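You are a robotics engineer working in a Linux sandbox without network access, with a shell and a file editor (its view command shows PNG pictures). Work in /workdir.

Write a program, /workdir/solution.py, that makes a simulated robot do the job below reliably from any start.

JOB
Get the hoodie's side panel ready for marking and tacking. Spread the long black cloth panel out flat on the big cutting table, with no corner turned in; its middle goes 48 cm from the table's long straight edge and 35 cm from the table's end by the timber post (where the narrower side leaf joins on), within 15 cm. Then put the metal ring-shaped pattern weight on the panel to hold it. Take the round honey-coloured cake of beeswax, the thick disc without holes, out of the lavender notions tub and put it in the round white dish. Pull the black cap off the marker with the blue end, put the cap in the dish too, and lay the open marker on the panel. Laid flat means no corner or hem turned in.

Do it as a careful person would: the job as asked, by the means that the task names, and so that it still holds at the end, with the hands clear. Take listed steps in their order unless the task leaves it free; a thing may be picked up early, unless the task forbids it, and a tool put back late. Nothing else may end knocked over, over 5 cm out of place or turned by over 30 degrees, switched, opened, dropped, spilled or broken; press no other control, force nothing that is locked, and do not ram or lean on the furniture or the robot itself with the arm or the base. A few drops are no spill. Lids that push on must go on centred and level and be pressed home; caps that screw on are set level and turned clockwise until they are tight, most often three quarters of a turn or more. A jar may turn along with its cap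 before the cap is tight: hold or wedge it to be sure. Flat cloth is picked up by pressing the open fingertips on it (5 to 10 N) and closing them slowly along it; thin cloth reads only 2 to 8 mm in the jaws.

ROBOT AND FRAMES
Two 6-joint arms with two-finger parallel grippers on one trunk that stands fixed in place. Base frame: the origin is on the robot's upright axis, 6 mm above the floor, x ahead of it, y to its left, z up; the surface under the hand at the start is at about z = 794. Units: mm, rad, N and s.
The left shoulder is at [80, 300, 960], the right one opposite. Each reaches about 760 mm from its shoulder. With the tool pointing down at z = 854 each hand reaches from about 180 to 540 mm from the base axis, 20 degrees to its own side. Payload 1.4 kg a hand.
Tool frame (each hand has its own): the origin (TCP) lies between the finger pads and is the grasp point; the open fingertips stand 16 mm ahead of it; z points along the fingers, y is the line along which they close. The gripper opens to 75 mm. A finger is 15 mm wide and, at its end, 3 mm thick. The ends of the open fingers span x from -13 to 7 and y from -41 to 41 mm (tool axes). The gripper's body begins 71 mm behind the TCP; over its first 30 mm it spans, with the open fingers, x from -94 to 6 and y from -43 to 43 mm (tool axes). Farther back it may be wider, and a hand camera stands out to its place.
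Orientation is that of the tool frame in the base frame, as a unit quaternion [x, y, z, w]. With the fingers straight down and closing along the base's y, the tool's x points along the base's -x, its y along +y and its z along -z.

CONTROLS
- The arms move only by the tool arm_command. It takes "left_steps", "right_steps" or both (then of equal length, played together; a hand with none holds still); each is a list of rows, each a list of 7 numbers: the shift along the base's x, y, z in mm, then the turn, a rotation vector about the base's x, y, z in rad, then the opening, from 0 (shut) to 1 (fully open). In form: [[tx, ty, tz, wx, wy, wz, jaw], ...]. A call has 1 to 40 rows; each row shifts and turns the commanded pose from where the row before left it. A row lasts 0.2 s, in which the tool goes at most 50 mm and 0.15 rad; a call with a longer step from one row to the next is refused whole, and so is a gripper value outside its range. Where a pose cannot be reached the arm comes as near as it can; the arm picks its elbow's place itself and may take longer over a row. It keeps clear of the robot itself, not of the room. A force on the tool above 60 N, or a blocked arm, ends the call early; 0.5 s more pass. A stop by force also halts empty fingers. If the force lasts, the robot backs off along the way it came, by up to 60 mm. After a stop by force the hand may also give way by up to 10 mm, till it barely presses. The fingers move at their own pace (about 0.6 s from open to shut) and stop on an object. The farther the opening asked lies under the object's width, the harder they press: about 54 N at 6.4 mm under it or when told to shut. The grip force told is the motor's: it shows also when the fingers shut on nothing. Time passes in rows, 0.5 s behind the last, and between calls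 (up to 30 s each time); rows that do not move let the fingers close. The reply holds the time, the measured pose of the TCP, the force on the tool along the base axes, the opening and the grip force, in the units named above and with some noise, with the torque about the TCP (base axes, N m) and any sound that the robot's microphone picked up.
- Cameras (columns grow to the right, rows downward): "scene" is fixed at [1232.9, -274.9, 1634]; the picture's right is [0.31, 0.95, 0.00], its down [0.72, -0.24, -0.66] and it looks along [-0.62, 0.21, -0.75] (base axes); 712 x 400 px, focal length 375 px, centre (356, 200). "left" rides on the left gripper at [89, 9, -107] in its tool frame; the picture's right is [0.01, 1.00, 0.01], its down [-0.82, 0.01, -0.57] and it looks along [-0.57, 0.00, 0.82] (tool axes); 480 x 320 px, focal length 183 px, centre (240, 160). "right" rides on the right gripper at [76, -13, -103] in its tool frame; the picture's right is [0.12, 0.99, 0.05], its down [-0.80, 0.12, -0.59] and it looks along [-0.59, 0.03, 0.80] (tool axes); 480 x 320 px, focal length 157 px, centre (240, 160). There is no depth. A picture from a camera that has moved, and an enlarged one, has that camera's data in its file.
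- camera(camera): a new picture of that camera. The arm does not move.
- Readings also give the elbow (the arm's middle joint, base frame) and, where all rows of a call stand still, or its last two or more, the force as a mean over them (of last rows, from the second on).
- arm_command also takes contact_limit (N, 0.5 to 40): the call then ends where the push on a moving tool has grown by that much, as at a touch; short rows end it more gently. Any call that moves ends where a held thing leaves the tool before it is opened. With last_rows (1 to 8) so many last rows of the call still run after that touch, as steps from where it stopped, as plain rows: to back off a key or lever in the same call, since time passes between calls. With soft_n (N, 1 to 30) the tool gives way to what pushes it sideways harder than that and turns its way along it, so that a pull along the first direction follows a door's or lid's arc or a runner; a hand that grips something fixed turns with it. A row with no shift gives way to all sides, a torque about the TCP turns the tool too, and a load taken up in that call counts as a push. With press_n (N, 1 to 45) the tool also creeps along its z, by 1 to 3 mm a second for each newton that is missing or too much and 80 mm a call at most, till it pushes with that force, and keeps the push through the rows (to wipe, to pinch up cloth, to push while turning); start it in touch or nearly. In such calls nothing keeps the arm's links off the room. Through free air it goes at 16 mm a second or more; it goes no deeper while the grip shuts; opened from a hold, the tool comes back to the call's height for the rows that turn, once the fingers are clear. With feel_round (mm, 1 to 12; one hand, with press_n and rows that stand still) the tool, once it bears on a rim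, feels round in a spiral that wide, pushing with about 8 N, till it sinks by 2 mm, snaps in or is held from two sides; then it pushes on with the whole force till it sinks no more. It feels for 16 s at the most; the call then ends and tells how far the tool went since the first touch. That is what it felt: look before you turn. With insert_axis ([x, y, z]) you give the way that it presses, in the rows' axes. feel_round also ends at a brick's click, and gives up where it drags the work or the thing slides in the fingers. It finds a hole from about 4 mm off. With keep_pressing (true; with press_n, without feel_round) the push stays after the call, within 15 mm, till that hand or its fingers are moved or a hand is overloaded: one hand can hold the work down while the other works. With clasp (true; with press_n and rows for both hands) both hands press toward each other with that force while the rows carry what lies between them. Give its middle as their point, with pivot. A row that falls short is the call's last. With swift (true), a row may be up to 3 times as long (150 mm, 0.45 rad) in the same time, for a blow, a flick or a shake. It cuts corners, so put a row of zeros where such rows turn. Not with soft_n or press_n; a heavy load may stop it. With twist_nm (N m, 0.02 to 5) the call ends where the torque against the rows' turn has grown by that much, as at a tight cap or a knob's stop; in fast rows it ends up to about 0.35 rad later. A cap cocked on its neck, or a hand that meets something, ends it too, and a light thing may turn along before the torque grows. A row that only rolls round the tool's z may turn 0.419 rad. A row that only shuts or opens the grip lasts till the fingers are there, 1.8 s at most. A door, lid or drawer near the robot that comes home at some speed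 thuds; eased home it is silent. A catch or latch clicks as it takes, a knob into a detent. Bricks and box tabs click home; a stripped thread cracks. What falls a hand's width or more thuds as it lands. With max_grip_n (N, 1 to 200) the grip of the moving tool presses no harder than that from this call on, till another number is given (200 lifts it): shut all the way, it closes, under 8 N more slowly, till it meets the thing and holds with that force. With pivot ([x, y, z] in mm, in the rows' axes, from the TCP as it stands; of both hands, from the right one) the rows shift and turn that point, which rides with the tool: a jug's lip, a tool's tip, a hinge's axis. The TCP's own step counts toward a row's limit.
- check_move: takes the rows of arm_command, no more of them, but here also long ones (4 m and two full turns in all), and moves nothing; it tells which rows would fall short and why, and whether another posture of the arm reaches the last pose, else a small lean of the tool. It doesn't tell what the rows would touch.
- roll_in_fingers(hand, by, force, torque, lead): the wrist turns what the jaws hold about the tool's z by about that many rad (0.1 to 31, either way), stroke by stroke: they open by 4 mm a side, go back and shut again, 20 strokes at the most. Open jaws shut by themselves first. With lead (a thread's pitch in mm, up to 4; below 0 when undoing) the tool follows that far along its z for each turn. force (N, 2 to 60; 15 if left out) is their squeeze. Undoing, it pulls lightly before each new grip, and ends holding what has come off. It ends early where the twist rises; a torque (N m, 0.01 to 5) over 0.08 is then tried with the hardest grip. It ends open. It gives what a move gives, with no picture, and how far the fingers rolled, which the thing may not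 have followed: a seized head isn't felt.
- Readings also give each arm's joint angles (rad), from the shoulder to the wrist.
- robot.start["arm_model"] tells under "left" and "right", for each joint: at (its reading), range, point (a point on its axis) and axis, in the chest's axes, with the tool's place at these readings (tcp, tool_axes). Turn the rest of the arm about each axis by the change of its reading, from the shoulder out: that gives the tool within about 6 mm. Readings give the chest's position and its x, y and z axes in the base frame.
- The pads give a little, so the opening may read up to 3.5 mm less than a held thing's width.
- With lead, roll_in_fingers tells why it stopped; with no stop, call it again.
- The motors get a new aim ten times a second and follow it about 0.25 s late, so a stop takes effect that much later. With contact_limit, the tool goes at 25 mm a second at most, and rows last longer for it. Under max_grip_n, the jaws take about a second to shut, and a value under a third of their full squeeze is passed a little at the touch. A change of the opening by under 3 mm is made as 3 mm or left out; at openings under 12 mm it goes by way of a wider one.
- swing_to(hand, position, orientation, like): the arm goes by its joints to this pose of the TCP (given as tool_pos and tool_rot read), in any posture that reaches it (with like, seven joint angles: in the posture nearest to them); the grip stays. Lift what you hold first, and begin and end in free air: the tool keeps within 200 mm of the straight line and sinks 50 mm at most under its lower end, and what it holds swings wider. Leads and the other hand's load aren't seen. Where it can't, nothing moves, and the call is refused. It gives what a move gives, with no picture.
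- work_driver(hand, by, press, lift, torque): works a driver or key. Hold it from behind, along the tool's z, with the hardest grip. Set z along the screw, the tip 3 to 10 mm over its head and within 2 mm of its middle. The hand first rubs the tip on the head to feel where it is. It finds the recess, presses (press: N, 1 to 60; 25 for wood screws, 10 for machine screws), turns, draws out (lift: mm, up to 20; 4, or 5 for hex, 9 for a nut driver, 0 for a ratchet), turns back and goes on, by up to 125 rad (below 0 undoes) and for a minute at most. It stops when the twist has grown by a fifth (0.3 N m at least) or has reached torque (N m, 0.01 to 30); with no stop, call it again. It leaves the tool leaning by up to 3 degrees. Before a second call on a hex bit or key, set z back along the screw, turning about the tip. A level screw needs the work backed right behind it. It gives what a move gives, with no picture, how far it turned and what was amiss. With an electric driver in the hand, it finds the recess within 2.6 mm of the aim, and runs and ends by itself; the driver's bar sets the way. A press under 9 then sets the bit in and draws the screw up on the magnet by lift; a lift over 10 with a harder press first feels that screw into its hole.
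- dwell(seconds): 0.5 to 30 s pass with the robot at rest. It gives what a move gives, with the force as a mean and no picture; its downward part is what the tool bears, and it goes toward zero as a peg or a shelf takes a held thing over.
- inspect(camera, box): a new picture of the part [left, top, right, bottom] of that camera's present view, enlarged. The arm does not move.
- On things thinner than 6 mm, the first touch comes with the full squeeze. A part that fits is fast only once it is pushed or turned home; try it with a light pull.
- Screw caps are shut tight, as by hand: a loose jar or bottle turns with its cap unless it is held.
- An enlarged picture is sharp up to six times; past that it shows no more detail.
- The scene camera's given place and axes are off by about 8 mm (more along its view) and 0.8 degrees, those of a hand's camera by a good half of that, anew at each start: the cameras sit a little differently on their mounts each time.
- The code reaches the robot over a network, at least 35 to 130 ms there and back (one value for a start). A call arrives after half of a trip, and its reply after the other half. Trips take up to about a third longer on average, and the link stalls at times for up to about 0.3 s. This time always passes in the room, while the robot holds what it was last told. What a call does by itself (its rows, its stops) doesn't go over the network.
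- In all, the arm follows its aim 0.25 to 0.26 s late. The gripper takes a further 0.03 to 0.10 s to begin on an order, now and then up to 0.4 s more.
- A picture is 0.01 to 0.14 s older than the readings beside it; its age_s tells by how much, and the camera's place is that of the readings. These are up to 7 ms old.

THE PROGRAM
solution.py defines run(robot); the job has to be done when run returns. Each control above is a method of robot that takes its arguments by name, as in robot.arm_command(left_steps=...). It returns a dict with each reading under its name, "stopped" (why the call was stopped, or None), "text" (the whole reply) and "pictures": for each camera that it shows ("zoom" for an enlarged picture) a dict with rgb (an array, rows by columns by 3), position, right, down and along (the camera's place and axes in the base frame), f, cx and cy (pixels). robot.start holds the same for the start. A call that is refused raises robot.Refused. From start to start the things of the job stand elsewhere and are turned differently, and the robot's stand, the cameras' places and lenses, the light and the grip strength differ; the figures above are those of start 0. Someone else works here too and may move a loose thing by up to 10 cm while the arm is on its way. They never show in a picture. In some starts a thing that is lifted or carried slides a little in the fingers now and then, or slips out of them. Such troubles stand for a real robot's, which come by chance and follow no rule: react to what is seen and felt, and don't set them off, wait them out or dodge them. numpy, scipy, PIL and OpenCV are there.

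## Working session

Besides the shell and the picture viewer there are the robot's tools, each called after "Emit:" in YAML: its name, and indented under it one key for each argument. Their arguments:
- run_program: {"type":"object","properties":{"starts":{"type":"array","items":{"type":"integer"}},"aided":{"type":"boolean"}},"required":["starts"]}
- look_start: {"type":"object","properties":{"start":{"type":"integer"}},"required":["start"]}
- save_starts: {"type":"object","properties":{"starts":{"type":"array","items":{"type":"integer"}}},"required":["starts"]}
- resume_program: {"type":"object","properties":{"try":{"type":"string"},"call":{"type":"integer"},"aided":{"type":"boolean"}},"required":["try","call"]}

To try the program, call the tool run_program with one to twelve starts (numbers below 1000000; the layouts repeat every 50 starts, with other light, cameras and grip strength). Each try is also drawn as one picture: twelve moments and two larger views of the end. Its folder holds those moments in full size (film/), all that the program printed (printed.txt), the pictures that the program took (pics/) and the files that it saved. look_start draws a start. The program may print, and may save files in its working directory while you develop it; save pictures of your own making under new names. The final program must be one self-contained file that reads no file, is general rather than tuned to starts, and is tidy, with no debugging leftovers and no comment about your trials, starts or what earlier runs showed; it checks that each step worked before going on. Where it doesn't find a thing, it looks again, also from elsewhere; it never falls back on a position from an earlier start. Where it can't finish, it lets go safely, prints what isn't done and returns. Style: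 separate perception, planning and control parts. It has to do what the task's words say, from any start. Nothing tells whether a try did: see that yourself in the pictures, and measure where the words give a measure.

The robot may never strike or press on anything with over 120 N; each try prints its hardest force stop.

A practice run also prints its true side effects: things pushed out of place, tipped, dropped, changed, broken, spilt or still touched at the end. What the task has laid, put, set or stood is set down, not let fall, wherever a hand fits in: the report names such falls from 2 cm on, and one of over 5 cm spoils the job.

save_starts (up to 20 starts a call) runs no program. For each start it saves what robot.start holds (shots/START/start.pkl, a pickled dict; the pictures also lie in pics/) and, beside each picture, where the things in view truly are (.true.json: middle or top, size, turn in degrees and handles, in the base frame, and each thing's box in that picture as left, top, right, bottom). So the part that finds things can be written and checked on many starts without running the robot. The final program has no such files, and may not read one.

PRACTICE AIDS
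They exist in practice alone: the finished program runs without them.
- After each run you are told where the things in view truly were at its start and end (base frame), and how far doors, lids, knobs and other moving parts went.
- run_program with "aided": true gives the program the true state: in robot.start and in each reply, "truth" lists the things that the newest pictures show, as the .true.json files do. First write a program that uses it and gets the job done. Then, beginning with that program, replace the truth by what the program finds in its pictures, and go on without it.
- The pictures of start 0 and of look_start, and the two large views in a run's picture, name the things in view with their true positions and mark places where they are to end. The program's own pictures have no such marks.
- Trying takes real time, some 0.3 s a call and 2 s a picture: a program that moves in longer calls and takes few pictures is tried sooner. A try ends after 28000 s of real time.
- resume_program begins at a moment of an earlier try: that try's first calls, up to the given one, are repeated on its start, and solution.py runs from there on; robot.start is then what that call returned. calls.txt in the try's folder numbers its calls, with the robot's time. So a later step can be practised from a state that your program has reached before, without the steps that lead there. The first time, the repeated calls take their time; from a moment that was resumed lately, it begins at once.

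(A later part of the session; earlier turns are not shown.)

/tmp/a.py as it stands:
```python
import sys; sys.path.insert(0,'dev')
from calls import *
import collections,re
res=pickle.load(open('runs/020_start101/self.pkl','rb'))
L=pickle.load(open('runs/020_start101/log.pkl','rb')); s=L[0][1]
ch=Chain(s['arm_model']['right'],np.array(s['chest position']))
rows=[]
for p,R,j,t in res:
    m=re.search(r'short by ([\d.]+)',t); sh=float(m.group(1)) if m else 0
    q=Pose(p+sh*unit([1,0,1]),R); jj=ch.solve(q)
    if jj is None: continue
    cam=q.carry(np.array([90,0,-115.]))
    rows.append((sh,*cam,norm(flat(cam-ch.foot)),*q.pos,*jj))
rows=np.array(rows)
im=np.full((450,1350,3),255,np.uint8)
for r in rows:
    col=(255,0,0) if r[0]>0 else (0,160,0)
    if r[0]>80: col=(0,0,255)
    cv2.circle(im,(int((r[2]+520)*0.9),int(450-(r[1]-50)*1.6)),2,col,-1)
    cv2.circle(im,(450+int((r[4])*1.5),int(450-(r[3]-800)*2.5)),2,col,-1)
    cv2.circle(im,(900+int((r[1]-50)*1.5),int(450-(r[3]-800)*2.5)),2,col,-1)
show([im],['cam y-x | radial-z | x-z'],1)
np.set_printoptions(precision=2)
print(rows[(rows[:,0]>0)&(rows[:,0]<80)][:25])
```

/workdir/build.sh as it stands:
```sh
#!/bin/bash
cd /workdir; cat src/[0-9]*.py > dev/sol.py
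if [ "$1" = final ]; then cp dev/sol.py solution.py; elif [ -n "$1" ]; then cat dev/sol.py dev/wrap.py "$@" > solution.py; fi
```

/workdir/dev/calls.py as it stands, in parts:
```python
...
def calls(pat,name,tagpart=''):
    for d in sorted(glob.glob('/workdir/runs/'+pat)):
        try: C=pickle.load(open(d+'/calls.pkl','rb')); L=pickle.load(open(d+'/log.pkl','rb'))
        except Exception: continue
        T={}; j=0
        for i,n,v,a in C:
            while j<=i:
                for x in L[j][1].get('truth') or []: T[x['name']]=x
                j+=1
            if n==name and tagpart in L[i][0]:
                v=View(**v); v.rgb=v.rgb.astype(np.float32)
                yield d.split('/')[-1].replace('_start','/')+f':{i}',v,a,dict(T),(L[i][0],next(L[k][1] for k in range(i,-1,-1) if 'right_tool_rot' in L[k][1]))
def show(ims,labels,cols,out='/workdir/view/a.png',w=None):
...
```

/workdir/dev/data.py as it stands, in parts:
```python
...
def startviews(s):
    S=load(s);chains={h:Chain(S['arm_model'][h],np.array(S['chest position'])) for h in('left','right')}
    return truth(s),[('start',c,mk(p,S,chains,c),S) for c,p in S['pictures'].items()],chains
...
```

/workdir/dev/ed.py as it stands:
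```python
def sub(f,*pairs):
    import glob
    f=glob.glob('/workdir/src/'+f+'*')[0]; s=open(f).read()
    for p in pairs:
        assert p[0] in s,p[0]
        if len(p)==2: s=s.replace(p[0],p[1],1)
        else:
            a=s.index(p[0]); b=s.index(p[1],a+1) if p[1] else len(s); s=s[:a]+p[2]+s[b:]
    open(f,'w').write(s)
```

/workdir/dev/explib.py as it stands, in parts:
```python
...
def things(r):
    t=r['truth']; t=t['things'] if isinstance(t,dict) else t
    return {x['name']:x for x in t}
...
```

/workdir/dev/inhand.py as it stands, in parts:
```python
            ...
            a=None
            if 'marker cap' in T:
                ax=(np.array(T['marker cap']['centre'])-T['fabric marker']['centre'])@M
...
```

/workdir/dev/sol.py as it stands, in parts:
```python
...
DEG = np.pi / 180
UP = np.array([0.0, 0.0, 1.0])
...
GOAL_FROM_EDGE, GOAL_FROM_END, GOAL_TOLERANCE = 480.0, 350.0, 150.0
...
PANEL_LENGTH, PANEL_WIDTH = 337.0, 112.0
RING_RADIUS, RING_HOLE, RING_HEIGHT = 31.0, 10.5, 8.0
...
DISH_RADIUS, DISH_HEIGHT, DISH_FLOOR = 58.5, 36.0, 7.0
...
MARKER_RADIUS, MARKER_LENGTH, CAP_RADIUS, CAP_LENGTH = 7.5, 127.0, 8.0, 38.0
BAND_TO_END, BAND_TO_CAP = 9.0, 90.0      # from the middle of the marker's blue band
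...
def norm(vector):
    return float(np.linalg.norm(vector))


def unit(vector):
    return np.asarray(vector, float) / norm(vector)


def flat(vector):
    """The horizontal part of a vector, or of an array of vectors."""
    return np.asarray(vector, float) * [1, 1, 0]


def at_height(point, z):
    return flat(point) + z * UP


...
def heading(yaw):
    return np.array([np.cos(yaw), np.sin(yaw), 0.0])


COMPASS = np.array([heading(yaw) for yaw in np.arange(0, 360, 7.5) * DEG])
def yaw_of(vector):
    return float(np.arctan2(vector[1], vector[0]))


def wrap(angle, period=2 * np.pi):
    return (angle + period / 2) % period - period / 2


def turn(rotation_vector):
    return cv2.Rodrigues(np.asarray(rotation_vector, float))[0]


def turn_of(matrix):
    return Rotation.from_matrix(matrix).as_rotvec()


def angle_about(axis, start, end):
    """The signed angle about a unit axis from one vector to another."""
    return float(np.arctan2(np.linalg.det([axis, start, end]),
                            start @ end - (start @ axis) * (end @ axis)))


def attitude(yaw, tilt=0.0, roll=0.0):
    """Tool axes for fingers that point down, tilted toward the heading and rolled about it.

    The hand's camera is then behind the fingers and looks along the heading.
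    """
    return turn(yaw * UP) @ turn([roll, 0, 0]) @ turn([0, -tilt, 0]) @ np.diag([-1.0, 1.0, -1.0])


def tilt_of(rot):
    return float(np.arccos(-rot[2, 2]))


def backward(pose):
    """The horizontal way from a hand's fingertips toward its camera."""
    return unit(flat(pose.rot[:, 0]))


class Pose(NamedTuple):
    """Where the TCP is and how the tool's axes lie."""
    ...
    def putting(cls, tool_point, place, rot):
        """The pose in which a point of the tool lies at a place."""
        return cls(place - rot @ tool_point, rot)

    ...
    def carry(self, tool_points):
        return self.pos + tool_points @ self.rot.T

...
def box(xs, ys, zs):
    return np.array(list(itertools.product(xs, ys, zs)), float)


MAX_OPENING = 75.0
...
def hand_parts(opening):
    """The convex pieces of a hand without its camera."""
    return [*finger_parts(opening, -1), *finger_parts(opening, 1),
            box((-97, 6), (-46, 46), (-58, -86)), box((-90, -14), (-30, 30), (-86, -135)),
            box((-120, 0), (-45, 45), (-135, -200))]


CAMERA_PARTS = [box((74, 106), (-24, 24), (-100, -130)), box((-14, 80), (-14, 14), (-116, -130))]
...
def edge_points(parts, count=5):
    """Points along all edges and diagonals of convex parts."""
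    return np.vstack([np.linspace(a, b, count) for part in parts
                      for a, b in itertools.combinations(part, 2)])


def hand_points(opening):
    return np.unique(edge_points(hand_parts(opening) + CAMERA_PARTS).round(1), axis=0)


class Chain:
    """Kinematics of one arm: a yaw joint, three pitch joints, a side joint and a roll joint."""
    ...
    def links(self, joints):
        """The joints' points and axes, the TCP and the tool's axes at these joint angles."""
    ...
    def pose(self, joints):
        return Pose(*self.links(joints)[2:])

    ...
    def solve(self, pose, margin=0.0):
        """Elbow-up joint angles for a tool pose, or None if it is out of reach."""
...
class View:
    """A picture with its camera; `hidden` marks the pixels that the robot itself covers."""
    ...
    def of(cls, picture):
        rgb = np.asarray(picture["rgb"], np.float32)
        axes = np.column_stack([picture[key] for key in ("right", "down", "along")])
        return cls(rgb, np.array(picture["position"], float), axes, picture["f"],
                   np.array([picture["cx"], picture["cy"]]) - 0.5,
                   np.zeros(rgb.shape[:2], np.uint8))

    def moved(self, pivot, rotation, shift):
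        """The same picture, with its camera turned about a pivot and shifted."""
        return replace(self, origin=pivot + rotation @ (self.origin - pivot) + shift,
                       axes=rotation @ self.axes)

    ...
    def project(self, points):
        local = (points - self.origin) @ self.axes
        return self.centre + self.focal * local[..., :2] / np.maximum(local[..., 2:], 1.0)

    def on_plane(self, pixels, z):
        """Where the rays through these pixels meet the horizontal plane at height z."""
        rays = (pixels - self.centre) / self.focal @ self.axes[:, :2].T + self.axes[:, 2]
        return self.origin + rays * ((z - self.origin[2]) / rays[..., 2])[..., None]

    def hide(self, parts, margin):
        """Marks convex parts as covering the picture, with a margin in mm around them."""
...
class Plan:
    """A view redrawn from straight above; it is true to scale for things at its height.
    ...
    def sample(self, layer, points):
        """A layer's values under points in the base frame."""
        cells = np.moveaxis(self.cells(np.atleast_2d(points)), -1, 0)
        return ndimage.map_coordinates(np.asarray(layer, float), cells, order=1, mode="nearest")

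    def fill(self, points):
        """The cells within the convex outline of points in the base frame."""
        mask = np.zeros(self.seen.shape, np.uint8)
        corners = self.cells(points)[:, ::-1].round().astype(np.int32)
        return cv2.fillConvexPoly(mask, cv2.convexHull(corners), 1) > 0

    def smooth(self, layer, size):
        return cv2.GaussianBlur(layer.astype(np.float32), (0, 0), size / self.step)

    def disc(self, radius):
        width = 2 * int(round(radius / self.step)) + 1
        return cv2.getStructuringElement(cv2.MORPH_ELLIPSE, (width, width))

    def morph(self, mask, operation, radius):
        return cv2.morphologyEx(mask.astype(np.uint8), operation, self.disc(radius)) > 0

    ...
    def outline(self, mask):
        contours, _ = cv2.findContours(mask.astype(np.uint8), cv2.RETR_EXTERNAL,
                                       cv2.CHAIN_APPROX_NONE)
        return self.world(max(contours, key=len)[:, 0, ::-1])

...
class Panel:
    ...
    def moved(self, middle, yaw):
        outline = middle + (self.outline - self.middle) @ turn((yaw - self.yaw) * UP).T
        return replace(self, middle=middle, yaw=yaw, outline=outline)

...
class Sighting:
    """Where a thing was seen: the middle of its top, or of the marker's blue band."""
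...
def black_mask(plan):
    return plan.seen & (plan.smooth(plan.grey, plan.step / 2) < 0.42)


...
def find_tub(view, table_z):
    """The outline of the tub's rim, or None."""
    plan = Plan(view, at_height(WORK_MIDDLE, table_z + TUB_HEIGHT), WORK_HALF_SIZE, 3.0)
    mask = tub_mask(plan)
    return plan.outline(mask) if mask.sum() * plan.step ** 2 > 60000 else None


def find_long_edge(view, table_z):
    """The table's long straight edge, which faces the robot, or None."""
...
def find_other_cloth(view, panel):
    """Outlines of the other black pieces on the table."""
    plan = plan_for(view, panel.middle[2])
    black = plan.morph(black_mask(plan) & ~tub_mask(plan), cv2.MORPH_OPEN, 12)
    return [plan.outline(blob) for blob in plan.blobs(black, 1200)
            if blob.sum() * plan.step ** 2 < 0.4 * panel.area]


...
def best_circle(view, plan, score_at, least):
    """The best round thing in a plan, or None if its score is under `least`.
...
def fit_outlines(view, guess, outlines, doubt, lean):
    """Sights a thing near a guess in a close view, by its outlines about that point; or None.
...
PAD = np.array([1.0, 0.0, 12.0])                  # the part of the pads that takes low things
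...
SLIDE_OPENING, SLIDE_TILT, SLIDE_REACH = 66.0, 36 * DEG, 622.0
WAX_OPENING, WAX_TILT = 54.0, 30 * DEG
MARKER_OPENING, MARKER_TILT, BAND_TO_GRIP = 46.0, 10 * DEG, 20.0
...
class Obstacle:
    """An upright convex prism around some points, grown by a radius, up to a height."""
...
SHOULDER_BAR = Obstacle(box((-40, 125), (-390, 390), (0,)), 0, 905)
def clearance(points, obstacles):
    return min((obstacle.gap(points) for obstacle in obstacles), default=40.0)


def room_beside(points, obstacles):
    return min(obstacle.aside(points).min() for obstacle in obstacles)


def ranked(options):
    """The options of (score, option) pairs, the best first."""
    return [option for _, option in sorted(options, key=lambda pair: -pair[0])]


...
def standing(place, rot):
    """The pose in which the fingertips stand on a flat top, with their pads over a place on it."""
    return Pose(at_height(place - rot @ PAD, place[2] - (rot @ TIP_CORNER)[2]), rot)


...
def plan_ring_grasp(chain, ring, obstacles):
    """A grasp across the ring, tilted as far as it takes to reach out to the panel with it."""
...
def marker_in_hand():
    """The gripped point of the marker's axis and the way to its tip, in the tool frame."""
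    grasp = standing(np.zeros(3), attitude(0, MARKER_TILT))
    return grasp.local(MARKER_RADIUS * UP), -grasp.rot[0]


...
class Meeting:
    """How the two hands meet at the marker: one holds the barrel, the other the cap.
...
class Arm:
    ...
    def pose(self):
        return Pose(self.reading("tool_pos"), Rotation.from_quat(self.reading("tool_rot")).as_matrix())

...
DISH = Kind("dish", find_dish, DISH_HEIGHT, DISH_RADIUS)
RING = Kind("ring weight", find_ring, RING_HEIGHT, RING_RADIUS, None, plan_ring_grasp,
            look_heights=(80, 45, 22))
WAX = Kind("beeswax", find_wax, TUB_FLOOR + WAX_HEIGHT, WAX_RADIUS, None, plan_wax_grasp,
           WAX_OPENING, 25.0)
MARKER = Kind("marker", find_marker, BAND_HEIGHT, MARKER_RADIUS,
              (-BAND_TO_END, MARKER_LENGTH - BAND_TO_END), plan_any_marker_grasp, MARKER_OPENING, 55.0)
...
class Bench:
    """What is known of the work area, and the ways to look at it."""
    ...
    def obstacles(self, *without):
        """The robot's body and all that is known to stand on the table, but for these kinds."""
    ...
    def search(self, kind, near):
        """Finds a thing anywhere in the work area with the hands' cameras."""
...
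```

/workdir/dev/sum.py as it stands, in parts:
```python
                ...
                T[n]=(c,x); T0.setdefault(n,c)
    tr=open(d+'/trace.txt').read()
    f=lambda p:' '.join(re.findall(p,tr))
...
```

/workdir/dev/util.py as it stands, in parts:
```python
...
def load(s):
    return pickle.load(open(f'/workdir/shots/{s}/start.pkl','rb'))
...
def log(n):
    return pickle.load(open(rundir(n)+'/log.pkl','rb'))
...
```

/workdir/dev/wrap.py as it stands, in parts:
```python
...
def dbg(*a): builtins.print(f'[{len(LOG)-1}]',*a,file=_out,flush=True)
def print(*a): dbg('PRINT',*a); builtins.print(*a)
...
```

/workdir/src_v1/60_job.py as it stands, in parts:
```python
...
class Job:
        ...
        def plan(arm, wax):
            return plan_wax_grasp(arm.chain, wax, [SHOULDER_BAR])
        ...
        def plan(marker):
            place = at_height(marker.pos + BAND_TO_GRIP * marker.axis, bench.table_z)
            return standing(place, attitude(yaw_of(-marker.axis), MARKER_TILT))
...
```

View /workdir/view/a.png

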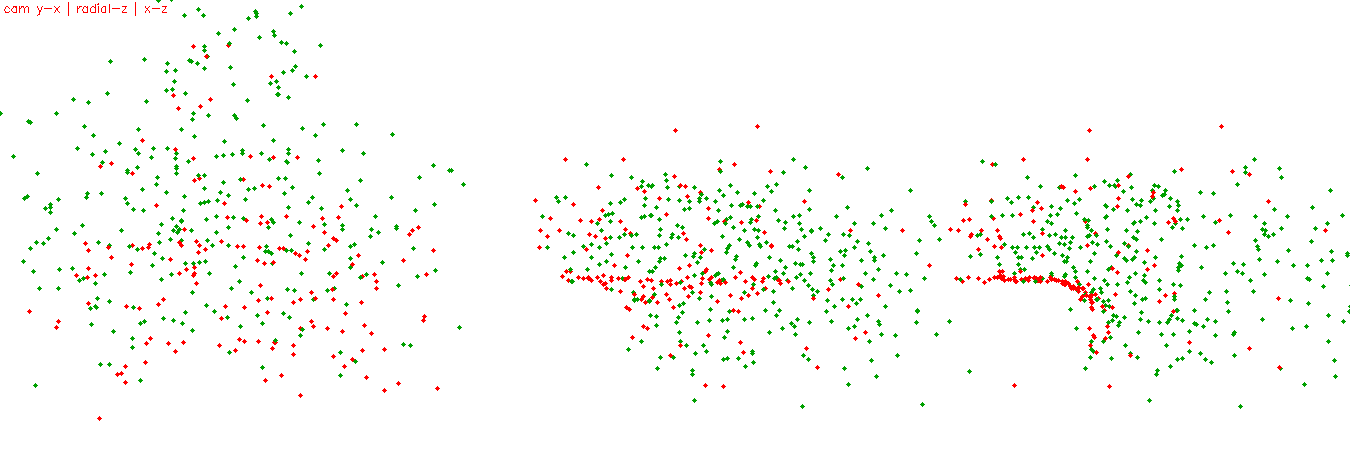

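```bash
cd /workdir && cat >> /tmp/a.py <<'E'
print()
hand=hand_points(75)
o=[]
for p,R,j,t in res:
    m=re.search(r'short by ([\d.]+)',t); sh=float(m.group(1)) if m else 0
    q=Pose(p+sh*unit([1,0,1]),R); jj=ch.solve(q)
    if jj is None: continue
    cam=q.carry(np.array([90,0,-115.]))
    d=np.hypot(max(cam[0]-150,0),max(cam[2]-838,0))
    H=q.carry(hand); pts=ch.links(jj)[0]
    a,b=pts[1],pts[2]; u=unit(b-a); tt=np.clip((H-a)@u,0,norm(b-a)); du=np.linalg.norm(H-a-tt[:,None]*u,axis=1).min()
    low=H[H[:,2]<1000]; df=np.linalg.norm(flat(low-ch.foot),axis=1).min()
    db=np.hypot(np.maximum(H[:,0]-150,0),np.maximum(H[:,2]-838,0)).min()
    o.append((sh,d,du,df,db,*jj[1:]))
o=np.array(o)
print(o[(o[:,0]>0)&(o[:,1]>36)][:45])
g=o[o[:,0]==0]; print('good min',g.min(0),np.percentile(g,5,axis=0))
E
python3 /tmp/a.py | tail -48
```

```text
 [  25.    148.48 -173.6   867.26  154.35  239.82 -277.15  819.73    0.41   -0.28    2.77    0.46    2.11    1.2 ]]

[[ 35.    53.83  70.94  55.74  33.11  -0.42   2.79   0.33   1.35  -0.44]
 [ 20.    49.71  65.99  47.16  22.57  -0.32   2.83   0.37   1.43  -0.48]
 [ 32.    61.68  50.85  26.47  41.11  -0.51   2.81   0.39   1.46  -0.22]
 [ 63.    78.13  46.85  47.76  57.52  -0.44   2.7    0.42   1.67   0.21]
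 [ 32.    58.35  90.36  84.22  22.25  -0.32   2.73   0.33   1.28  -0.6 ]
 [ 34.   142.12 118.19 121.79  18.56  -0.13   2.62   0.63   1.37  -1.51]
 [ 22.    73.77  94.2  101.43  20.8   -0.27   2.71   0.63   2.18   1.46]
 [ 25.    88.71 106.53 118.29  21.59  -0.1    2.64   0.51   1.45  -0.92]
 [ 35.    57.18  90.67  91.9   23.24  -0.33   2.75   0.32   1.23  -0.66]
 [  8.    40.31 131.51 151.15  14.32  -0.     2.62   0.23   2.06   1.  ]
 [ 12.    36.32 119.44 137.81   6.84  -0.12   2.66   0.43   2.16   1.27]
 [  9.   128.47 133.75 140.17  17.95  -0.07   2.57   0.56   1.15  -1.38]
 [ 17.    38.34 131.7  118.32   7.76   0.05   2.58   0.05   1.45  -0.24]
 [  4.    74.43 105.12 108.06  21.88  -0.18   2.65   0.69   1.92   1.63]
 [ 58.    54.13  78.07  68.45  32.63  -0.5    2.79   0.33   1.91   0.51]
 [ 33.    67.64  70.56  68.92  21.59  -0.2    2.67   0.42   1.44  -0.47]
 [ 52.    47.58  76.02  67.53  26.53  -0.44   2.81   0.32   1.27  -0.55]
 [ 20.    37.78 187.52 211.54   9.43   0.24   2.35   0.46   2.18   1.42]
 [ 31.    46.79  90.29  77.97  23.53  -0.19   2.7    0.17   1.64   0.14]
 [ 17.   114.95 132.55 147.41  16.81  -0.02   2.53   0.53   1.72   0.98]
 [ 12.    53.29  70.26  69.43  22.82  -0.41   2.81   0.42   1.82   0.64]
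 [ 20.    39.83 188.39 212.    14.24   0.2    2.35   0.47   2.16   1.35]
 [ 29.    93.4  108.68 111.64  18.71  -0.06   2.68   0.59   0.9   -1.68]
 [ 43.    49.82 108.55 111.8   19.67  -0.18   2.74   0.02   1.2   -0.52]
 [ 26.    39.7   61.57  74.87  18.64  -0.45   2.84   0.45   2.01   0.93]
 [ 16.   133.2  165.8  185.21  16.     0.14   2.49   0.38   0.9   -1.36]
 [ 12.    75.89 100.14 107.3   20.98  -0.18   2.71   0.56   0.95  -1.49]
 [ 26.    68.32 106.72 109.93  20.81  -0.12   2.64   0.7    1.99   1.75]
 [ 28.    94.75 104.07 113.71  20.74  -0.13   2.67   0.51   1.76   1.1 ]
 [ 12.    67.41  95.87 104.85  21.58   0.12   2.44   0.41   1.54  -0.2 ]
 [ 11.    57.97  73.54  77.56  22.6   -0.36   2.79   0.45   1.34  -0.7 ]
 [ 16.    80.7  102.04 105.11  22.17  -0.11   2.65   0.72   0.97  -1.78]
 [  9.    76.24 118.26 124.41  20.44  -0.13   2.6    0.61   1.79   1.24]
 [ 17.    61.09 122.69 127.    17.39  -0.02   2.62   0.49   1.72   1.28]
 [  7.    39.66 116.54 135.6    7.33  -0.     2.74   0.21   2.23   1.25]
 [  5.    86.4  101.25 103.98  21.63  -0.1    2.64   0.76   2.16   1.86]
 [  5.    58.52  96.49 104.47  22.69  -0.23   2.69   0.58   1.91   1.28]
 [ 18.    78.14 107.2  123.28  21.05  -0.16   2.69   0.33   1.99   0.95]
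 [ 20.    77.45 103.87 115.36  22.15  -0.16   2.67   0.45   1.77   0.83]
 [  8.   152.7  134.29 151.68  16.52   0.18   2.48   0.67   0.9   -1.87]
 [ 40.    39.43 124.75 138.09  10.43  -0.08   2.64   0.45   2.15   1.33]
 [ 43.    54.52  62.51  39.76  34.73  -0.3    2.77   0.31   1.64   0.17]
 [  7.   153.72 126.77 134.23  18.16   0.06   2.53   0.72   2.1    1.89]
 [ 39.    55.73 100.45 103.17  22.69  -0.17   2.67   0.72   2.14   1.7 ]
 [ 35.    50.3   88.55  95.85  22.76  -0.3    2.73   0.63   1.06  -1.4 ]]
good min [ 0.   20.82 54.21 33.4   0.   -0.33  2.02 -0.3   0.9  -1.84] [ 0.   33.88 81.89 69.01 10.35 -0.16  2.17 -0.03  1.01 -1.54]
```

```bash
cd /workdir && cat > /tmp/a.py <<'E'
import sys; sys.path.insert(0,'dev')
from calls import *
res=pickle.load(open('runs/020_start101/self.pkl','rb'))
L=pickle.load(open('runs/020_start101/log.pkl','rb')); s=L[0][1]
ch=Chain(s['arm_model']['right'],np.array(s['chest position']))
hand=hand_points(75); print(len(hand))
o=[]
for p,R,j,t in res:
    H=Pose(p,R).carry(hand)
    df=np.linalg.norm(flat(H-ch.foot),axis=1).min()
    db=np.hypot(np.maximum(H[:,0]-150,0),np.maximum(H[:,2]-838,0)).min()
    o.append(('body' in t,db,df))
o=np.array(o)
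for a,b in ((20,60),(24,60),(24,70),(26,72),(30,72)):
    ok=(o[:,1]>a)&(o[:,2]>b); print(a,b,'bad accepted',(ok&(o[:,0]>0)).sum(),'good rejected',(~ok&(o[:,0]==0)).sum())
E
python3 /tmp/a.py; cat dev/data.py | head -40; ls shots | wc -l; cat dev/x_buck.py
```

```text
995
20 60 bad accepted 1 good rejected 67
24 60 bad accepted 1 good rejected 93
24 70 bad accepted 1 good rejected 95
26 72 bad accepted 0 good rejected 101
30 72 bad accepted 0 good rejected 125
from util import *
import sol
from sol import *
def robot_parts(r,chains,own):
    parts=[]
    for h in ('left','right'):
        R=Rot.from_quat(r[h+'_tool_rot']).as_matrix();p=np.array(r[h+'_tool_pos'])
        ps=[x@R.T+p for x in hand_parts(r[h+'_opening'])+(CAMERA_PARTS if h!=own else [])]
        P=chains[h].links(np.array(r[h+'_joint angles'])[chains[h].used])[0]
        cube=box(*[(-35,35)]*3)
        if h!=own: ps+=[np.vstack([a+cube,b+cube]) for a,b in zip(P[:4],P[1:5])]
        parts.append((ps,5 if h==own else 25))
    return parts
def mk(p,r,chains,own):
    v=View.of(p)
    for ps,m in robot_parts(r,chains,own): v.hide(ps,m)
    return v
def runviews(d):
    L=pickle.load(open(d+'/log.pkl','rb'));S=L[0][1];last=S
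    chains={h:Chain(S['arm_model'][h],np.array(S['chest position'])) for h in('left','right')}
    T={x['name']:x for x in S['truth']};out=[];cam='scene'
    for t,r in L[1:]:
        if 't' in r:
            last=r
            if 'out of reach' in r['text'] or r['stopped'] or min(r['left_tool_pos'][2],r['right_tool_pos'][2])<850: break
        for c,p in r['pictures'].items():
            if c!='zoom': cam=c
            out.append((t,cam,mk(p,last,chains,cam),last))
    return T,out,chains
def startviews(s):
    S=load(s);chains={h:Chain(S['arm_model'][h],np.array(S['chest position'])) for h in('left','right')}
    return truth(s),[('start',c,mk(p,S,chains,c),S) for c,p in S['pictures'].items()],chains
def places(T):
    z=T['left end of the cutting table']['top'][2];D=T['sorting dish'];M=T['fabric marker'];u=heading((M['yaw']+90)*DEG)
    return z,dict(ring=at_height(T['pattern weight']['centre'],z+8),dish=at_height(D.get('top',D.get('centre')),z+36),wax=at_height(T['cake of beeswax']['centre'],z+20),
        marker=np.array(M['centre'])+54.5*u,panel=np.array(T['black side panel']['centre']),goal=np.array(T['left end of the cutting table']['top']))
def visible(v,X,r):
    P=X+r*np.array([heading(a) for a in np.arange(8)*np.pi/4]+[[0,0,0]]);uv=v.project(P).astype(int)
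    H,W=v.hidden.shape
    if (uv<0).any() or (uv[:,0]>=W).any() or (uv[:,1]>=H).any(): return False
40
def main(robot):
    job=Job(robot); b=job.bench; arm=job.right
    b.see_furniture(); b.see_panel()
    def state():
        c=TRUTH['black side panel']; k=np.array(c['own_corners']); ax=unit(flat(k[2]+k[3]-k[0]-k[1]))
        return np.array(c['centre']),yaw_of(ax),c['top_z']-k[:,2].min(),norm(k[3]-k[0]),norm(k[2]-k[1])
    def stroke(a,th,dist):
        m,yaw,*_=state(); p=at_height(m+a*heading(yaw),b.table_z); rot=attitude(yaw,SLIDE_TILT)
        way=[standing(p+d*heading(yaw+th*DEG),rot) for d in np.linspace(0,dist,8)]
        arm.jaw=SLIDE_OPENING; b.travel(arm,way[0].shifted(35*UP)); arm.touch_down(way[0],12,35); b.felt_table(arm)
        way=[q.shifted((arm.pose.pos[2]-way[0].pos[2])*UP) for q in way]
        arm.push(way[:1],-7*UP); arm.push(way[1:],-7*UP+1.5*unit(flat(way[-1].pos-way[0].pos))); s=state(); arm.lift_off(35)
        dbg('RES',a,th,np.array(s[2:]),np.array(state()[2:])); return s[2]
    stroke(100,0,40)
    for a,th in [(0,180),(-40,0),(80,180),(-120,0),(-40,135),(25,-45),(-12,135),(0,-45),(0,90),(0,-90),(15,135)]:
        if stroke(a,th,70)>8:
            s=1 if state()[0][0]<500 else -1
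            stroke(120*s,90-90*s,70); stroke(-120*s,90+90*s,50)
```

```bash
cd /workdir && cat > /tmp/e.py <<'E'
import sys; sys.path.insert(0,'dev')
from ed import sub
sub('10',
('''def hand_points(opening):
    return np.unique(edge_points(hand_parts(opening) + CAMERA_PARTS).round(1), axis=0)
''','''def hand_points(opening):
    return np.unique(edge_points(hand_parts(opening) + CAMERA_PARTS).round(1), axis=0)


OPEN_HAND = hand_points(MAX_OPENING)
BASE_PLATE = np.array([150.0, np.inf, 850.0])     # its upper front edge; the arms stand on it
'''),
('''    def reaches(self, *poses):
        """Whether all these poses can be taken with some room left in every joint."""
        return all(self.solve(pose, 0.06) is not None for pose in poses)
''','''    def clears_body(self, pose):
        hand = pose.carry(OPEN_HAND)
        return (np.linalg.norm(np.maximum(hand - BASE_PLATE, 0), axis=1).min() > 20
                and np.linalg.norm(flat(hand - self.foot), axis=1).min() > 65)

    def reaches(self, *poses):
        """Whether all these poses can be taken with some room left in every joint."""
        return all(self.solve(pose, 0.06) is not None and self.clears_body(pose) for pose in poses)
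'''))
sub('30',
('''def find_ring(view, z, near=None):''','''def refined(view, thing, outlines, doubt, lean):
    """A sighting, made more exact by the thing's outlines if the view is a close one."""
    if norm(view.origin - thing.pos) > 300:
        return thing
    return fit_outlines(view, thing.pos, outlines, doubt, lean) or thing


def find_ring(view, z, near=None):'''),
('''    return best_circle(view, plan, score_at, 0.4)
''','''
    ring = best_circle(view, plan, score_at, 0.4)
    outlines = [(RING_RADIUS - 0.3) * COMPASS, RING_HOLE * COMPASS[::3]]
    return ring and refined(view, ring, outlines, 10, 9 * DEG)
'''),
('''    if wax:
        around''','''    if wax:
        body = np.vstack([radius * COMPASS - depth * UP for radius, depth in WAX_PROFILE])
        hull = cv2.convexHull(view.project(wax.pos + body).astype(np.float32), returnPoints=False)
        wax = refined(view, wax, [body[hull[:, 0]]], [20, 20, 15], 4 * DEG)
        around'''),
('''        if fits and on_white and''','''        fits &= blob.sum() * plan.step ** 2 < 1.3 * PANEL_LENGTH * PANEL_WIDTH
        if fits and on_white and'''),
('''            best_score, best = score[way], Sighting(band, axes[way], cap[way] - beside[way] > 0.55)
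''','''            best_score = score[way]
            best = Sighting(band, axes[way], capped=cap[way] - beside[way] > 0.55)
'''))
sub('10',('''DISH_RADIUS, DISH_HEIGHT''','''WAX_PROFILE = ((19.5, 0), (21.4, 2.5), (21.4, 13.5), (19.5, 16))      # radius, depth under its top
DISH_RADIUS, DISH_HEIGHT'''))
sub('40',
('''        self.support = (np.atleast_2d(points) @ COMPASS.T).max(axis=0) + radius
''','''        lie = cv2.minAreaRect(points[:, :2].astype(np.float32))[2] * DEG
        self.normals = turn(lie * UP) @ COMPASS.T
        self.support = (points @ self.normals).max(axis=0) + radius
'''),
('(points @ COMPASS.T - self.support)','(points @ self.normals - self.support)'),
('''SHOULDER_BAR = Obstacle(box((-40, 125), (-390, 390), (0,)), 0, 905)
''','''def beyond(edge):
    """What lies off the table's edge, as an obstacle to all that should bear on the table."""
    corners = box((-500, 0), (-1000, 1000), (0,)) @ turn(yaw_of(edge.inward) * UP).T
    return Obstacle(edge.point + corners, 0, edge.point[2])
'''),
('def plan_slide(','def plan_smoothing','''def strain(spines):
    """How near a strip of cloth comes to buckling, as the length that is as hard to push ahead.

    `spines` holds, stage by stage, its middle line from the fingers out to one of its ends.
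    """
    drags, levers = np.diff(spines, axis=0), (spines - spines[:, :1])[1:]
    drags /= np.linalg.norm(drags, axis=2, keepdims=True) + 1e-6
    length = norm(levers[0, -1])
    push = (drags.mean(axis=1) * levers[:, -1]).sum(axis=1)
    bend = np.cross(levers, drags)[..., 2].mean(axis=1) * length
    return (push + 2 * abs(bend) / PANEL_WIDTH).max()


def plan_slide(chain, panel, goal, obstacles):
    """Hand poses that slide the panel toward the goal without it buckling or meeting a thing.

    The panel may be turned on the way, and its near end should stay within easy reach.
    """
    hand, lengthwise = hand_points(SLIDE_OPENING), heading(panel.yaw)
    outward, distance = unit(flat(goal - chain.foot)), norm(flat(goal - chain.foot))
    parts, options = np.linspace(0, 1, 21), []
    for ahead, extra, aside, twist in itertools.product(
            (0, 25, 50), range(-60, 21, 20), range(-50, 51, 25), np.arange(-30, 76, 15) * DEG):
        reach = min(distance + ahead, SLIDE_REACH) + extra
        start, stretch = panel.middle + ahead * lengthwise, max(reach - SLIDE_REACH, 0)
        end = at_height(chain.foot + reach * outward + aside * np.cross(UP, outward), start[2])
        rot = attitude(yaw_of(end - chain.foot), SLIDE_TILT + stretch / 5 * DEG)
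        miss = norm(flat(end - goal))
        if miss > GOAL_TOLERANCE - 5 or not chain.reaches(standing(end, rot)):
            continue
        near_end = norm(flat(end - panel.length / 2 * heading(panel.yaw + twist) - chain.foot))
        hand_gap = clearance(standing(end, rot).carry(hand), obstacles)
        cost = ((miss / 50) ** 3 + 0.15 * max(near_end - 450, 0) + 0.2 * stretch + 2 * abs(twist)
                + 0.1 * ahead)
        places = start + np.outer(parts, end - start)
        shapes = [panel.outline[::8] - start, *(
            np.outer(parts, (side * panel.length / 2 - ahead) * lengthwise) for side in (1, -1))]
        for turned_by in (0.1, 0.3, 0.6, 1.0):
            turns = np.array([turn(twist * min(1, part / turned_by) * UP) for part in parts])
            hems, *halves = (places[:, None] + shape @ turns.transpose(0, 2, 1) for shape in shapes)
            cloth_gap = room_beside(hems[1:], obstacles)
            score = (min(cloth_gap, hand_gap + 10, 32) + 3 * min(cloth_gap - 10, 0) + turned_by
                     - 0.3 * max(*map(strain, halves), SAFE_STRAIN) - cost)
            options.append((score, zip(places, turns @ turns[-1].T @ rot)))
    ways = ([standing(*stage) for stage in stages] for stages in ranked(options))
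    return next((way for way in ways if chain.reaches(*way)), None)


'''),
('''WAX_OPENING, WAX_TILT''','''SAFE_STRAIN = 190.0
WAX_OPENING, WAX_TILT'''))
sub('60',('fit_dish_rim','fit_dish'),
('''        """The robot's body and all that is known to stand on the table, but for these kinds."""
        z = self.table_z
        found = [SHOULDER_BAR, *(Obstacle(outline, 0, z + 10) for outline in self.other_cloth)]
''','''        """The table's edge and all that is known to stand on the table, but for these kinds."""
        z = self.table_z
        found = [Obstacle(outline, 0, z + 10) for outline in self.other_cloth]
        if self.edge:
            found.append(beyond(self.edge))
'''),('[SHOULDER_BAR]','[]'))
E
python3 /tmp/e.py && ./build.sh && cat > dev/t_plan.py <<'E'
from calls import *
from data import *
import time
def world(s):
    T,V,chains=startviews(s); z,P=places(T); v=[x[2] for x in V if x[1]=='scene'][0]; v.hidden[:]=0
    k=np.array(T['black side panel']['own_corners']); k[:,2]=z
    k=k[np.argsort([yaw_of(x-k.mean(0)) for x in k])]
    out=np.vstack([np.linspace(k[i],k[(i+1)%4],int(norm(k[i]-k[(i+1)%4])/2)) for i in range(4)])
    e=max([k[1]-k[0],k[2]-k[1]],key=norm); yaw=wrap(yaw_of(e),np.pi)
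    panel=Panel(k.mean(0),yaw,337,337*112,out)
    b=Bench(None); b.table_z=z; b.tub=find_tub(v,z); b.edge=find_long_edge(v,z); b.panel=panel
    v=[x[2] for x in startviews(s)[1] if x[1]=='scene'][0]; b.other_cloth=find_other_cloth(v,panel)
    u=heading((T['fabric marker']['yaw']+90)*DEG)
    b.things={RING:Sighting(P['ring']),DISH:Sighting(P['dish']),MARKER:Sighting(at_height(P['marker'],z+12),-u),WAX:Sighting(P['wax'])}
    return b,P,chains
if __name__=='__main__':
  for s in map(int,sys.argv[1:]):
    b,P,ch=world(s); t=time.time(); panel=b.panel
    way=plan_slide(ch['right'],panel,P['goal'],b.obstacles()); t=time.time()-t
    pl=np.array([flat(w.carry(PAD)) for w in way]); tu=np.array([w.rot@way[0].rot.T for w in way]); a=(pl[0]-panel.middle)@heading(panel.yaw)
    st=[strain(pl[:,None]+np.outer(np.linspace(0,1,21),(sd*168-a)*heading(panel.yaw))@tu.transpose(0,2,1)) for sd in (1,-1)]
    gap=room_beside((pl[:,None]+flat(panel.outline-pl[0])@tu.transpose(0,2,1))[1:],b.obstacles())
    tw=turn_of(tu[-1])[2]; mid=pl[-1]-a*heading(panel.yaw+tw)
    g=plan_ring_grasp(ch['right'],b.things[RING],b.obstacles(RING))
    print(s,f'{t:.1f}s ahead {a:.0f} twist {tw/DEG:.0f} dir {(yaw_of(pl[-1]-pl[0])-panel.yaw)/DEG:.0f} strain {st[0]:.0f} {st[1]:.0f} gap {gap:.0f} miss {norm(flat(mid-P["goal"])):.0f} dist {norm(flat(P["goal"]-ch["right"].foot)):.0f}','| ring',P['ring'][:2].round(),g and (round(tilt_of(g.rot)/DEG),round((yaw_of(-backward(g))-yaw_of(g.pos-ch['right'].foot))/DEG),round(clearance(g.carry(OPEN_HAND),b.obstacles(RING)))))
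E
cd dev; (python3 t_plan.py $(seq 0 19) > /tmp/p1 2>&1 & python3 t_plan.py $(seq 20 39) > /tmp/p2 2>&1; wait); cat /tmp/p1 /tmp/p2
```

```text
0 2.5s ahead 50 twist 30 dir 60 strain 175 20 gap 30 miss 152 dist 711 | ring [ 344. -121.] (34, -20, 26)
1 3.5s ahead 50 twist 30 dir 59 strain 175 55 gap 36 miss 97 dist 650 | ring [ 270. -174.] (10, -30, 28)
2 3.1s ahead 50 twist 45 dir 50 strain 176 21 gap 34 miss 84 dist 626 | ring [ 410. -245.] (34, 0, 24)
3 4.1s ahead 50 twist 45 dir 59 strain 176 7 gap 33 miss 124 dist 673 | ring [ 473. -269.] (34, 30, 24)
4 3.1s ahead 50 twist 45 dir 54 strain 176 11 gap 37 miss 94 dist 638 | ring [ 421. -332.] (34, 20, 24)
5 3.2s ahead 50 twist 30 dir 54 strain 175 -24 gap 33 miss 106 dist 653 | ring [ 316. -161.] (34, 10, 24)
6 3.2s ahead 50 twist 30 dir 57 strain 175 46 gap 39 miss 84 dist 638 | ring [ 285. -258.] (34, 51, 21)
7 3.1s ahead 50 twist 45 dir 57 strain 176 10 gap 31 miss 118 dist 666 | ring [ 465. -261.] (34, 10, 24)
8 3.6s ahead 50 twist 45 dir 62 strain 178 150 gap 38 miss 110 dist 688 | ring [ 436. -324.] (34, 10, 24)
9 3.7s ahead 50 twist 45 dir 53 strain 176 47 gap 48 miss 129 dist 683 | ring [ 450. -298.] (34, 0, 24)
10 2.3s ahead 50 twist 45 dir 62 strain 177 27 gap 40 miss 159 dist 720 | ring [ 530. -287.] (34, 51, 24)
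11 2.7s ahead 50 twist 45 dir 66 strain 176 -19 gap 35 miss 144 dist 717 | ring [ 345. -202.] (34, 0, 40)
12 3.5s ahead 50 twist 30 dir 53 strain 175 -32 gap 43 miss 128 dist 683 | ring [ 453. -258.] (34, 0, 24)
13 3.0s ahead 50 twist 30 dir 58 strain 175 45 gap 24 miss 91 dist 644 | ring [ 280. -150.] (34, 31, 0)
14 4.0s ahead 50 twist 30 dir 55 strain 175 -12 gap 40 miss 105 dist 672 | ring [ 343. -210.] (34, 0, 25)
15 3.6s ahead 50 twist 30 dir 54 strain 175 -27 gap 42 miss 128 dist 684 | ring [ 386. -249.] (34, 61, 29)
16 2.5s ahead 50 twist 45 dir 68 strain 176 -21 gap 37 miss 126 dist 709 | ring [ 351. -144.] (34, 0, 26)
17 3.6s ahead 50 twist 60 dir 56 strain 177 154 gap 30 miss 127 dist 682 | ring [ 472. -423.] (34, -10, 25)
18 2.8s ahead 50 twist 45 dir 62 strain 176 9 gap 30 miss 143 dist 713 | ring [ 518. -249.] (34, 0, 24)
19 3.2s ahead 50 twist 30 dir 57 strain 176 1 gap 32 miss 62 dist 619 | ring [ 254. -257.] (10, -20, 14)
20 3.8s ahead 50 twist 45 dir 57 strain 176 24 gap 35 miss 131 dist 679 | ring [ 440. -233.] (34, 0, 24)
21 2.3s ahead 50 twist 45 dir 64 strain 177 11 gap 44 miss 154 dist 725 | ring [353. -99.] (34, 0, 30)
22 3.5s ahead 50 twist 30 dir 58 strain 175 46 gap 35 miss 94 dist 647 | ring [ 295. -242.] (34, 61, 28)
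23 3.5s ahead 50 twist 45 dir 60 strain 176 6 gap 45 miss 130 dist 700 | ring [ 455. -229.] (34, 0, 24)
24 2.0s ahead 50 twist 45 dir 64 strain 177 50 gap 31 miss 179 dist 742 | ring [ 494. -192.] (34, 10, 24)
25 2.5s ahead 50 twist 45 dir 69 strain 176 -27 gap 38 miss 148 dist 726 | ring [ 340. -221.] (34, -61, 6)
26 3.1s ahead 50 twist 60 dir 63 strain 177 126 gap 30 miss 134 dist 710 | ring [ 499. -305.] (34, 10, 24)
27 3.7s ahead 50 twist 30 dir 52 strain 175 -19 gap 39 miss 85 dist 648 | ring [ 314. -310.] (34, -41, 17)
28 3.2s ahead 50 twist 30 dir 52 strain 175 -44 gap 35 miss 121 dist 656 | ring [ 450. -251.] (34, 71, 33)
29 2.6s ahead 50 twist 30 dir 57 strain 175 1 gap 38 miss 155 dist 715 | ring [ 359. -197.] (34, -91, 29)
30 3.6s ahead 50 twist 30 dir 57 strain 175 -6 gap 34 miss 145 dist 704 | ring [ 321. -233.] (28, -20, 18)
31 3.0s ahead 50 twist 45 dir 66 strain 176 -42 gap 30 miss 134 dist 713 | ring [ 350. -102.] (34, -30, 27)
32 3.6s ahead 50 twist 30 dir 55 strain 175 -12 gap 33 miss 112 dist 678 | ring [ 359. -193.] (34, -61, 25)
33 3.4s ahead 50 twist 30 dir 56 strain 175 -4 gap 30 miss 112 dist 679 | ring [ 327. -147.] (34, 0, 39)
34 3.9s ahead 50 twist 45 dir 57 strain 176 4 gap 35 miss 110 dist 618 | ring [ 420. -349.] (34, 10, 24)
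35 4.1s ahead 50 twist 30 dir 56 strain 175 -13 gap 31 miss 127 dist 695 | ring [ 391. -135.] (34, 41, 27)
36 2.5s ahead 50 twist 30 dir 60 strain 175 24 gap 35 miss 152 dist 711 | ring [ 356. -203.] (34, 0, 28)
37 3.5s ahead 50 twist 45 dir 59 strain 176 -19 gap 34 miss 99 dist 635 | ring [ 434. -231.] (34, 0, 24)
38 3.2s ahead 50 twist 30 dir 60 strain 175 22 gap 35 miss 129 dist 697 | ring [ 323. -143.] (34, 0, 24)
39 3.5s ahead 50 twist 30 dir 55 strain 175 -6 gap 36 miss 102 dist 648 | ring [ 400. -295.] (34, 20, 24)
```

```bash
cd /workdir && cat > /tmp/e.py <<'E'
import sys; sys.path.insert(0,'dev')
from ed import sub
sub('30',('def find_held_cap','def find_fingertip','''def cap_scores(view, expected, axis, places):
    """For places near an expected one, how well a view shows a black cap on a white barrel there.

    One or the other of the two stands out from whatever lies behind.
    """
    across, way = unit(np.cross(axis, UP)), unit(view.origin - expected)
    rim = expected + CAP_RADIUS * COMPASS[:, :2] @ [across, np.cross(axis, across)]
    facing = view.moved(expected, turn(np.arccos(way[2]) * unit(np.cross(way, UP))), 0)
    plan = Plan(facing, expected, 110, 1.0)
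    cap, barrel = (plan.fill(facing.on_plane(view.project(np.vstack(
        [rim + end * CAP_LENGTH * axis for end in ends])), expected[2]))
        for ends in ((0.5, -0.5), (-0.5, -1.8)))
    marker = cap | barrel
    around_cap, around_barrel = (plan.morph(part, cv2.MORPH_DILATE, 6) & ~marker
                                 for part in (cap, barrel))
    pattern = sum(weight * part / max(part.sum(), 1) for weight, part in (
        (1, cap), (-0.7, around_cap), (-1, marker & ~cap), (0.7, around_barrel)))
    fit = cv2.filter2D(black_mask(plan).astype(np.float32), -1, pattern)
    fit = plan.smooth(cv2.dilate(fit, plan.disc(2)), 1.5)
    return plan.sample(fit, facing.on_plane(view.project(places), expected[2]))


def find_held_cap(views, grip, axes):
    """The cap of a marker that is gripped near a point and lies along one of these axes."""
    offsets = box(*[np.arange(-39, 40, 1.5)] * 3)
    best_score, best = 0.45, None
    for axis in axes:
        expected = grip + GRIP_TO_CAP * axis
        scores = np.mean([cap_scores(view, expected, axis, expected + offsets) for view in views],
                         axis=0) - (offsets ** 2).sum(axis=1) / 120 ** 2
        dbg('held cap', round(scores.max(), 2), offsets[scores.argmax()])
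        if scores.max() > best_score:
            best_score, best = scores.max(), Sighting(expected + offsets[scores.argmax()], axis)
    return best


'''))
sub('10',('''BAND_HEIGHT = 12.0 ''','''BAND_TO_GRIP = 20.0                       # to where the marker is held
GRIP_TO_CAP = BAND_TO_CAP + CAP_LENGTH / 2 - BAND_TO_GRIP
BAND_HEIGHT = 12.0 '''))
sub('40',('MARKER_OPENING, MARKER_TILT, BAND_TO_GRIP = 46.0, 10 * DEG, 20.0','MARKER_OPENING, MARKER_TILT = 46.0, 10 * DEG'),
('''    barrel = Pose.putting(marker_in_hand()[0],
                          place - (BAND_TO_CAP + CAP_LENGTH / 2 - BAND_TO_GRIP) * to_tip,
                          axes @ attitude(0, MARKER_TILT, 61 * DEG))
''','''    grip = place - GRIP_TO_CAP * to_tip
    barrel = Pose.putting(marker_in_hand()[0], grip, axes @ attitude(0, MARKER_TILT, 61 * DEG))
'''))
E
python3 /tmp/e.py && ./build.sh && cat > dev/t_held.py <<'E'
from calls import *
import re,time
ims=[];ls=[]
for pat in sys.argv[1:]:
  for d in sorted(glob.glob('/workdir/runs/'+pat)):
    L=pickle.load(open(d+'/log.pkl','rb'))
    sh=np.array(re.findall(r'find_camera_shift \[(.*)\]',open(d+'/trace.txt').read())[0].split(),float)
    P=lambda r,h='left':Pose(np.array(r[h+'_tool_pos']),Rotation.from_quat(r[h+'_tool_rot']).as_matrix())
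    views=[];T={}
    for i,(tag,r) in enumerate(L):
        T.update({t['name']:t for t in r.get('truth') or []})
        if tag.startswith('hand_view<grip_cap') and 'left' in r['pictures']:
            v=View.of(r['pictures']['left']); p=P(L[i-1][1]); v.origin+=p.rot@sh; v.hide([p.carry(x) for x in hand_parts(52)],3); views.append(v)
        if len(views)<3: continue
        sc=[]; sol.dbg=lambda *a: sc.append(a[1]); A=np.arange(-42,43,6); hinge=Meeting.barrel.rot[:,1]
        t=time.time(); c=find_held_cap(views,Meeting.grip,[turn(a*DEG*hinge)@Meeting.to_tip for a in A]); t=time.time()-t
        ta=angle_about(hinge,Meeting.to_tip,unit(np.array(T['marker cap']['centre'])-T['fabric marker']['centre']))/DEG if T else 0
        l=d.split('/')[-1].replace('_start','/')
        print(l,f'{t:.1f}s true {ta:.0f} found',A[np.argmax(sc)],c and c.pos-GRIP_TO_CAP*c.axis-Meeting.grip,' '.join(f'{100*x:.0f}' for x in sc))
        c=c or Sighting(Meeting.place,Meeting.to_tip)
        for v in views:
            im=cv2.resize(v.rgb,None,fx=2,fy=2,interpolation=cv2.INTER_CUBIC)
            ac=unit(np.cross(c.axis,UP)); rim=8*COMPASS[:,:2]@[ac,np.cross(c.axis,ac)]
            for ee in ((-1,1),(-1,-3.6)):
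                pts=np.vstack([c.pos+rim+e*19*c.axis for e in ee])
                cv2.polylines(im,[cv2.convexHull((v.project(pts)*2+.5).astype(np.int32))],True,(0,255,0),1)
            im=cv2.copyMakeBorder(im,200,200,200,200,0); u,w=(v.project(c.pos)*2+200).astype(int); ims.append(im[w-70:w+80,u-70:u+70]); ls.append(l)
        views=[]
show(ims[:45],ls,9)
E
cd dev; python3 t_held.py '017*' '018*'
```

```text
017/10 1.3s true -4 found 0 [12.  -3.   4.5] 18 20 22 26 33 42 58 62 57 49 40 33 29 32 34
017/22 1.3s true -1 found 0 [-3.   7.5  6. ] 34 38 44 45 44 44 62 85 76 66 51 41 34 27 31
017/24 1.2s true 1 found 0 [-6.  -7.5  1.5] 24 25 26 36 50 62 75 79 67 62 50 38 30 32 37
017/3 1.1s true 1 found 0 [ 4.5  1.5 -1.5] 18 23 25 28 31 35 58 91 82 67 45 30 34 45 51
018/10 1.1s true -3 found 0 [15.  -7.5  3. ] 15 17 19 19 27 39 59 65 58 48 41 35 29 33 37
018/113 1.2s true -17 found -18 [ 4.5 -6.   6. ] 43 54 69 89 92 70 50 38 43 43 44 41 41 31 32
018/113 1.2s true -17 found -18 [ 4.5 -6.   6. ] 42 53 68 87 92 72 52 41 46 44 45 42 39 33 33
018/113 1.2s true -27 found -6 None 17 19 22 24 29 30 36 35 29 29 25 20 21 20 17
018/113 1.2s true 13 found 12 [  0.  -9. -18.] 28 27 25 29 32 33 36 43 72 87 69 49 39 36 29
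018/117 1.2s true 1 found 6 [ 1.5 -4.5  3. ] 37 37 36 38 42 47 53 73 76 63 54 48 41 35 40
018/125 1.1s true 1 found 0 [  4.5 -12.    7.5] 25 25 23 27 32 40 61 84 72 49 41 38 38 35 41
018/129 1.3s true 1 found 6 [ 3. -3.  3.] 28 29 34 36 36 40 47 83 86 56 45 32 33 39 40
018/131 1.2s true -2 found -6 [ 6.   4.5 -3. ] 33 36 35 29 38 59 74 59 38 36 34 32 40 46 43
018/135 1.3s true 2 found 0 [-3.  -4.5  1.5] 28 32 31 36 44 52 68 90 72 48 44 40 33 35 37
```

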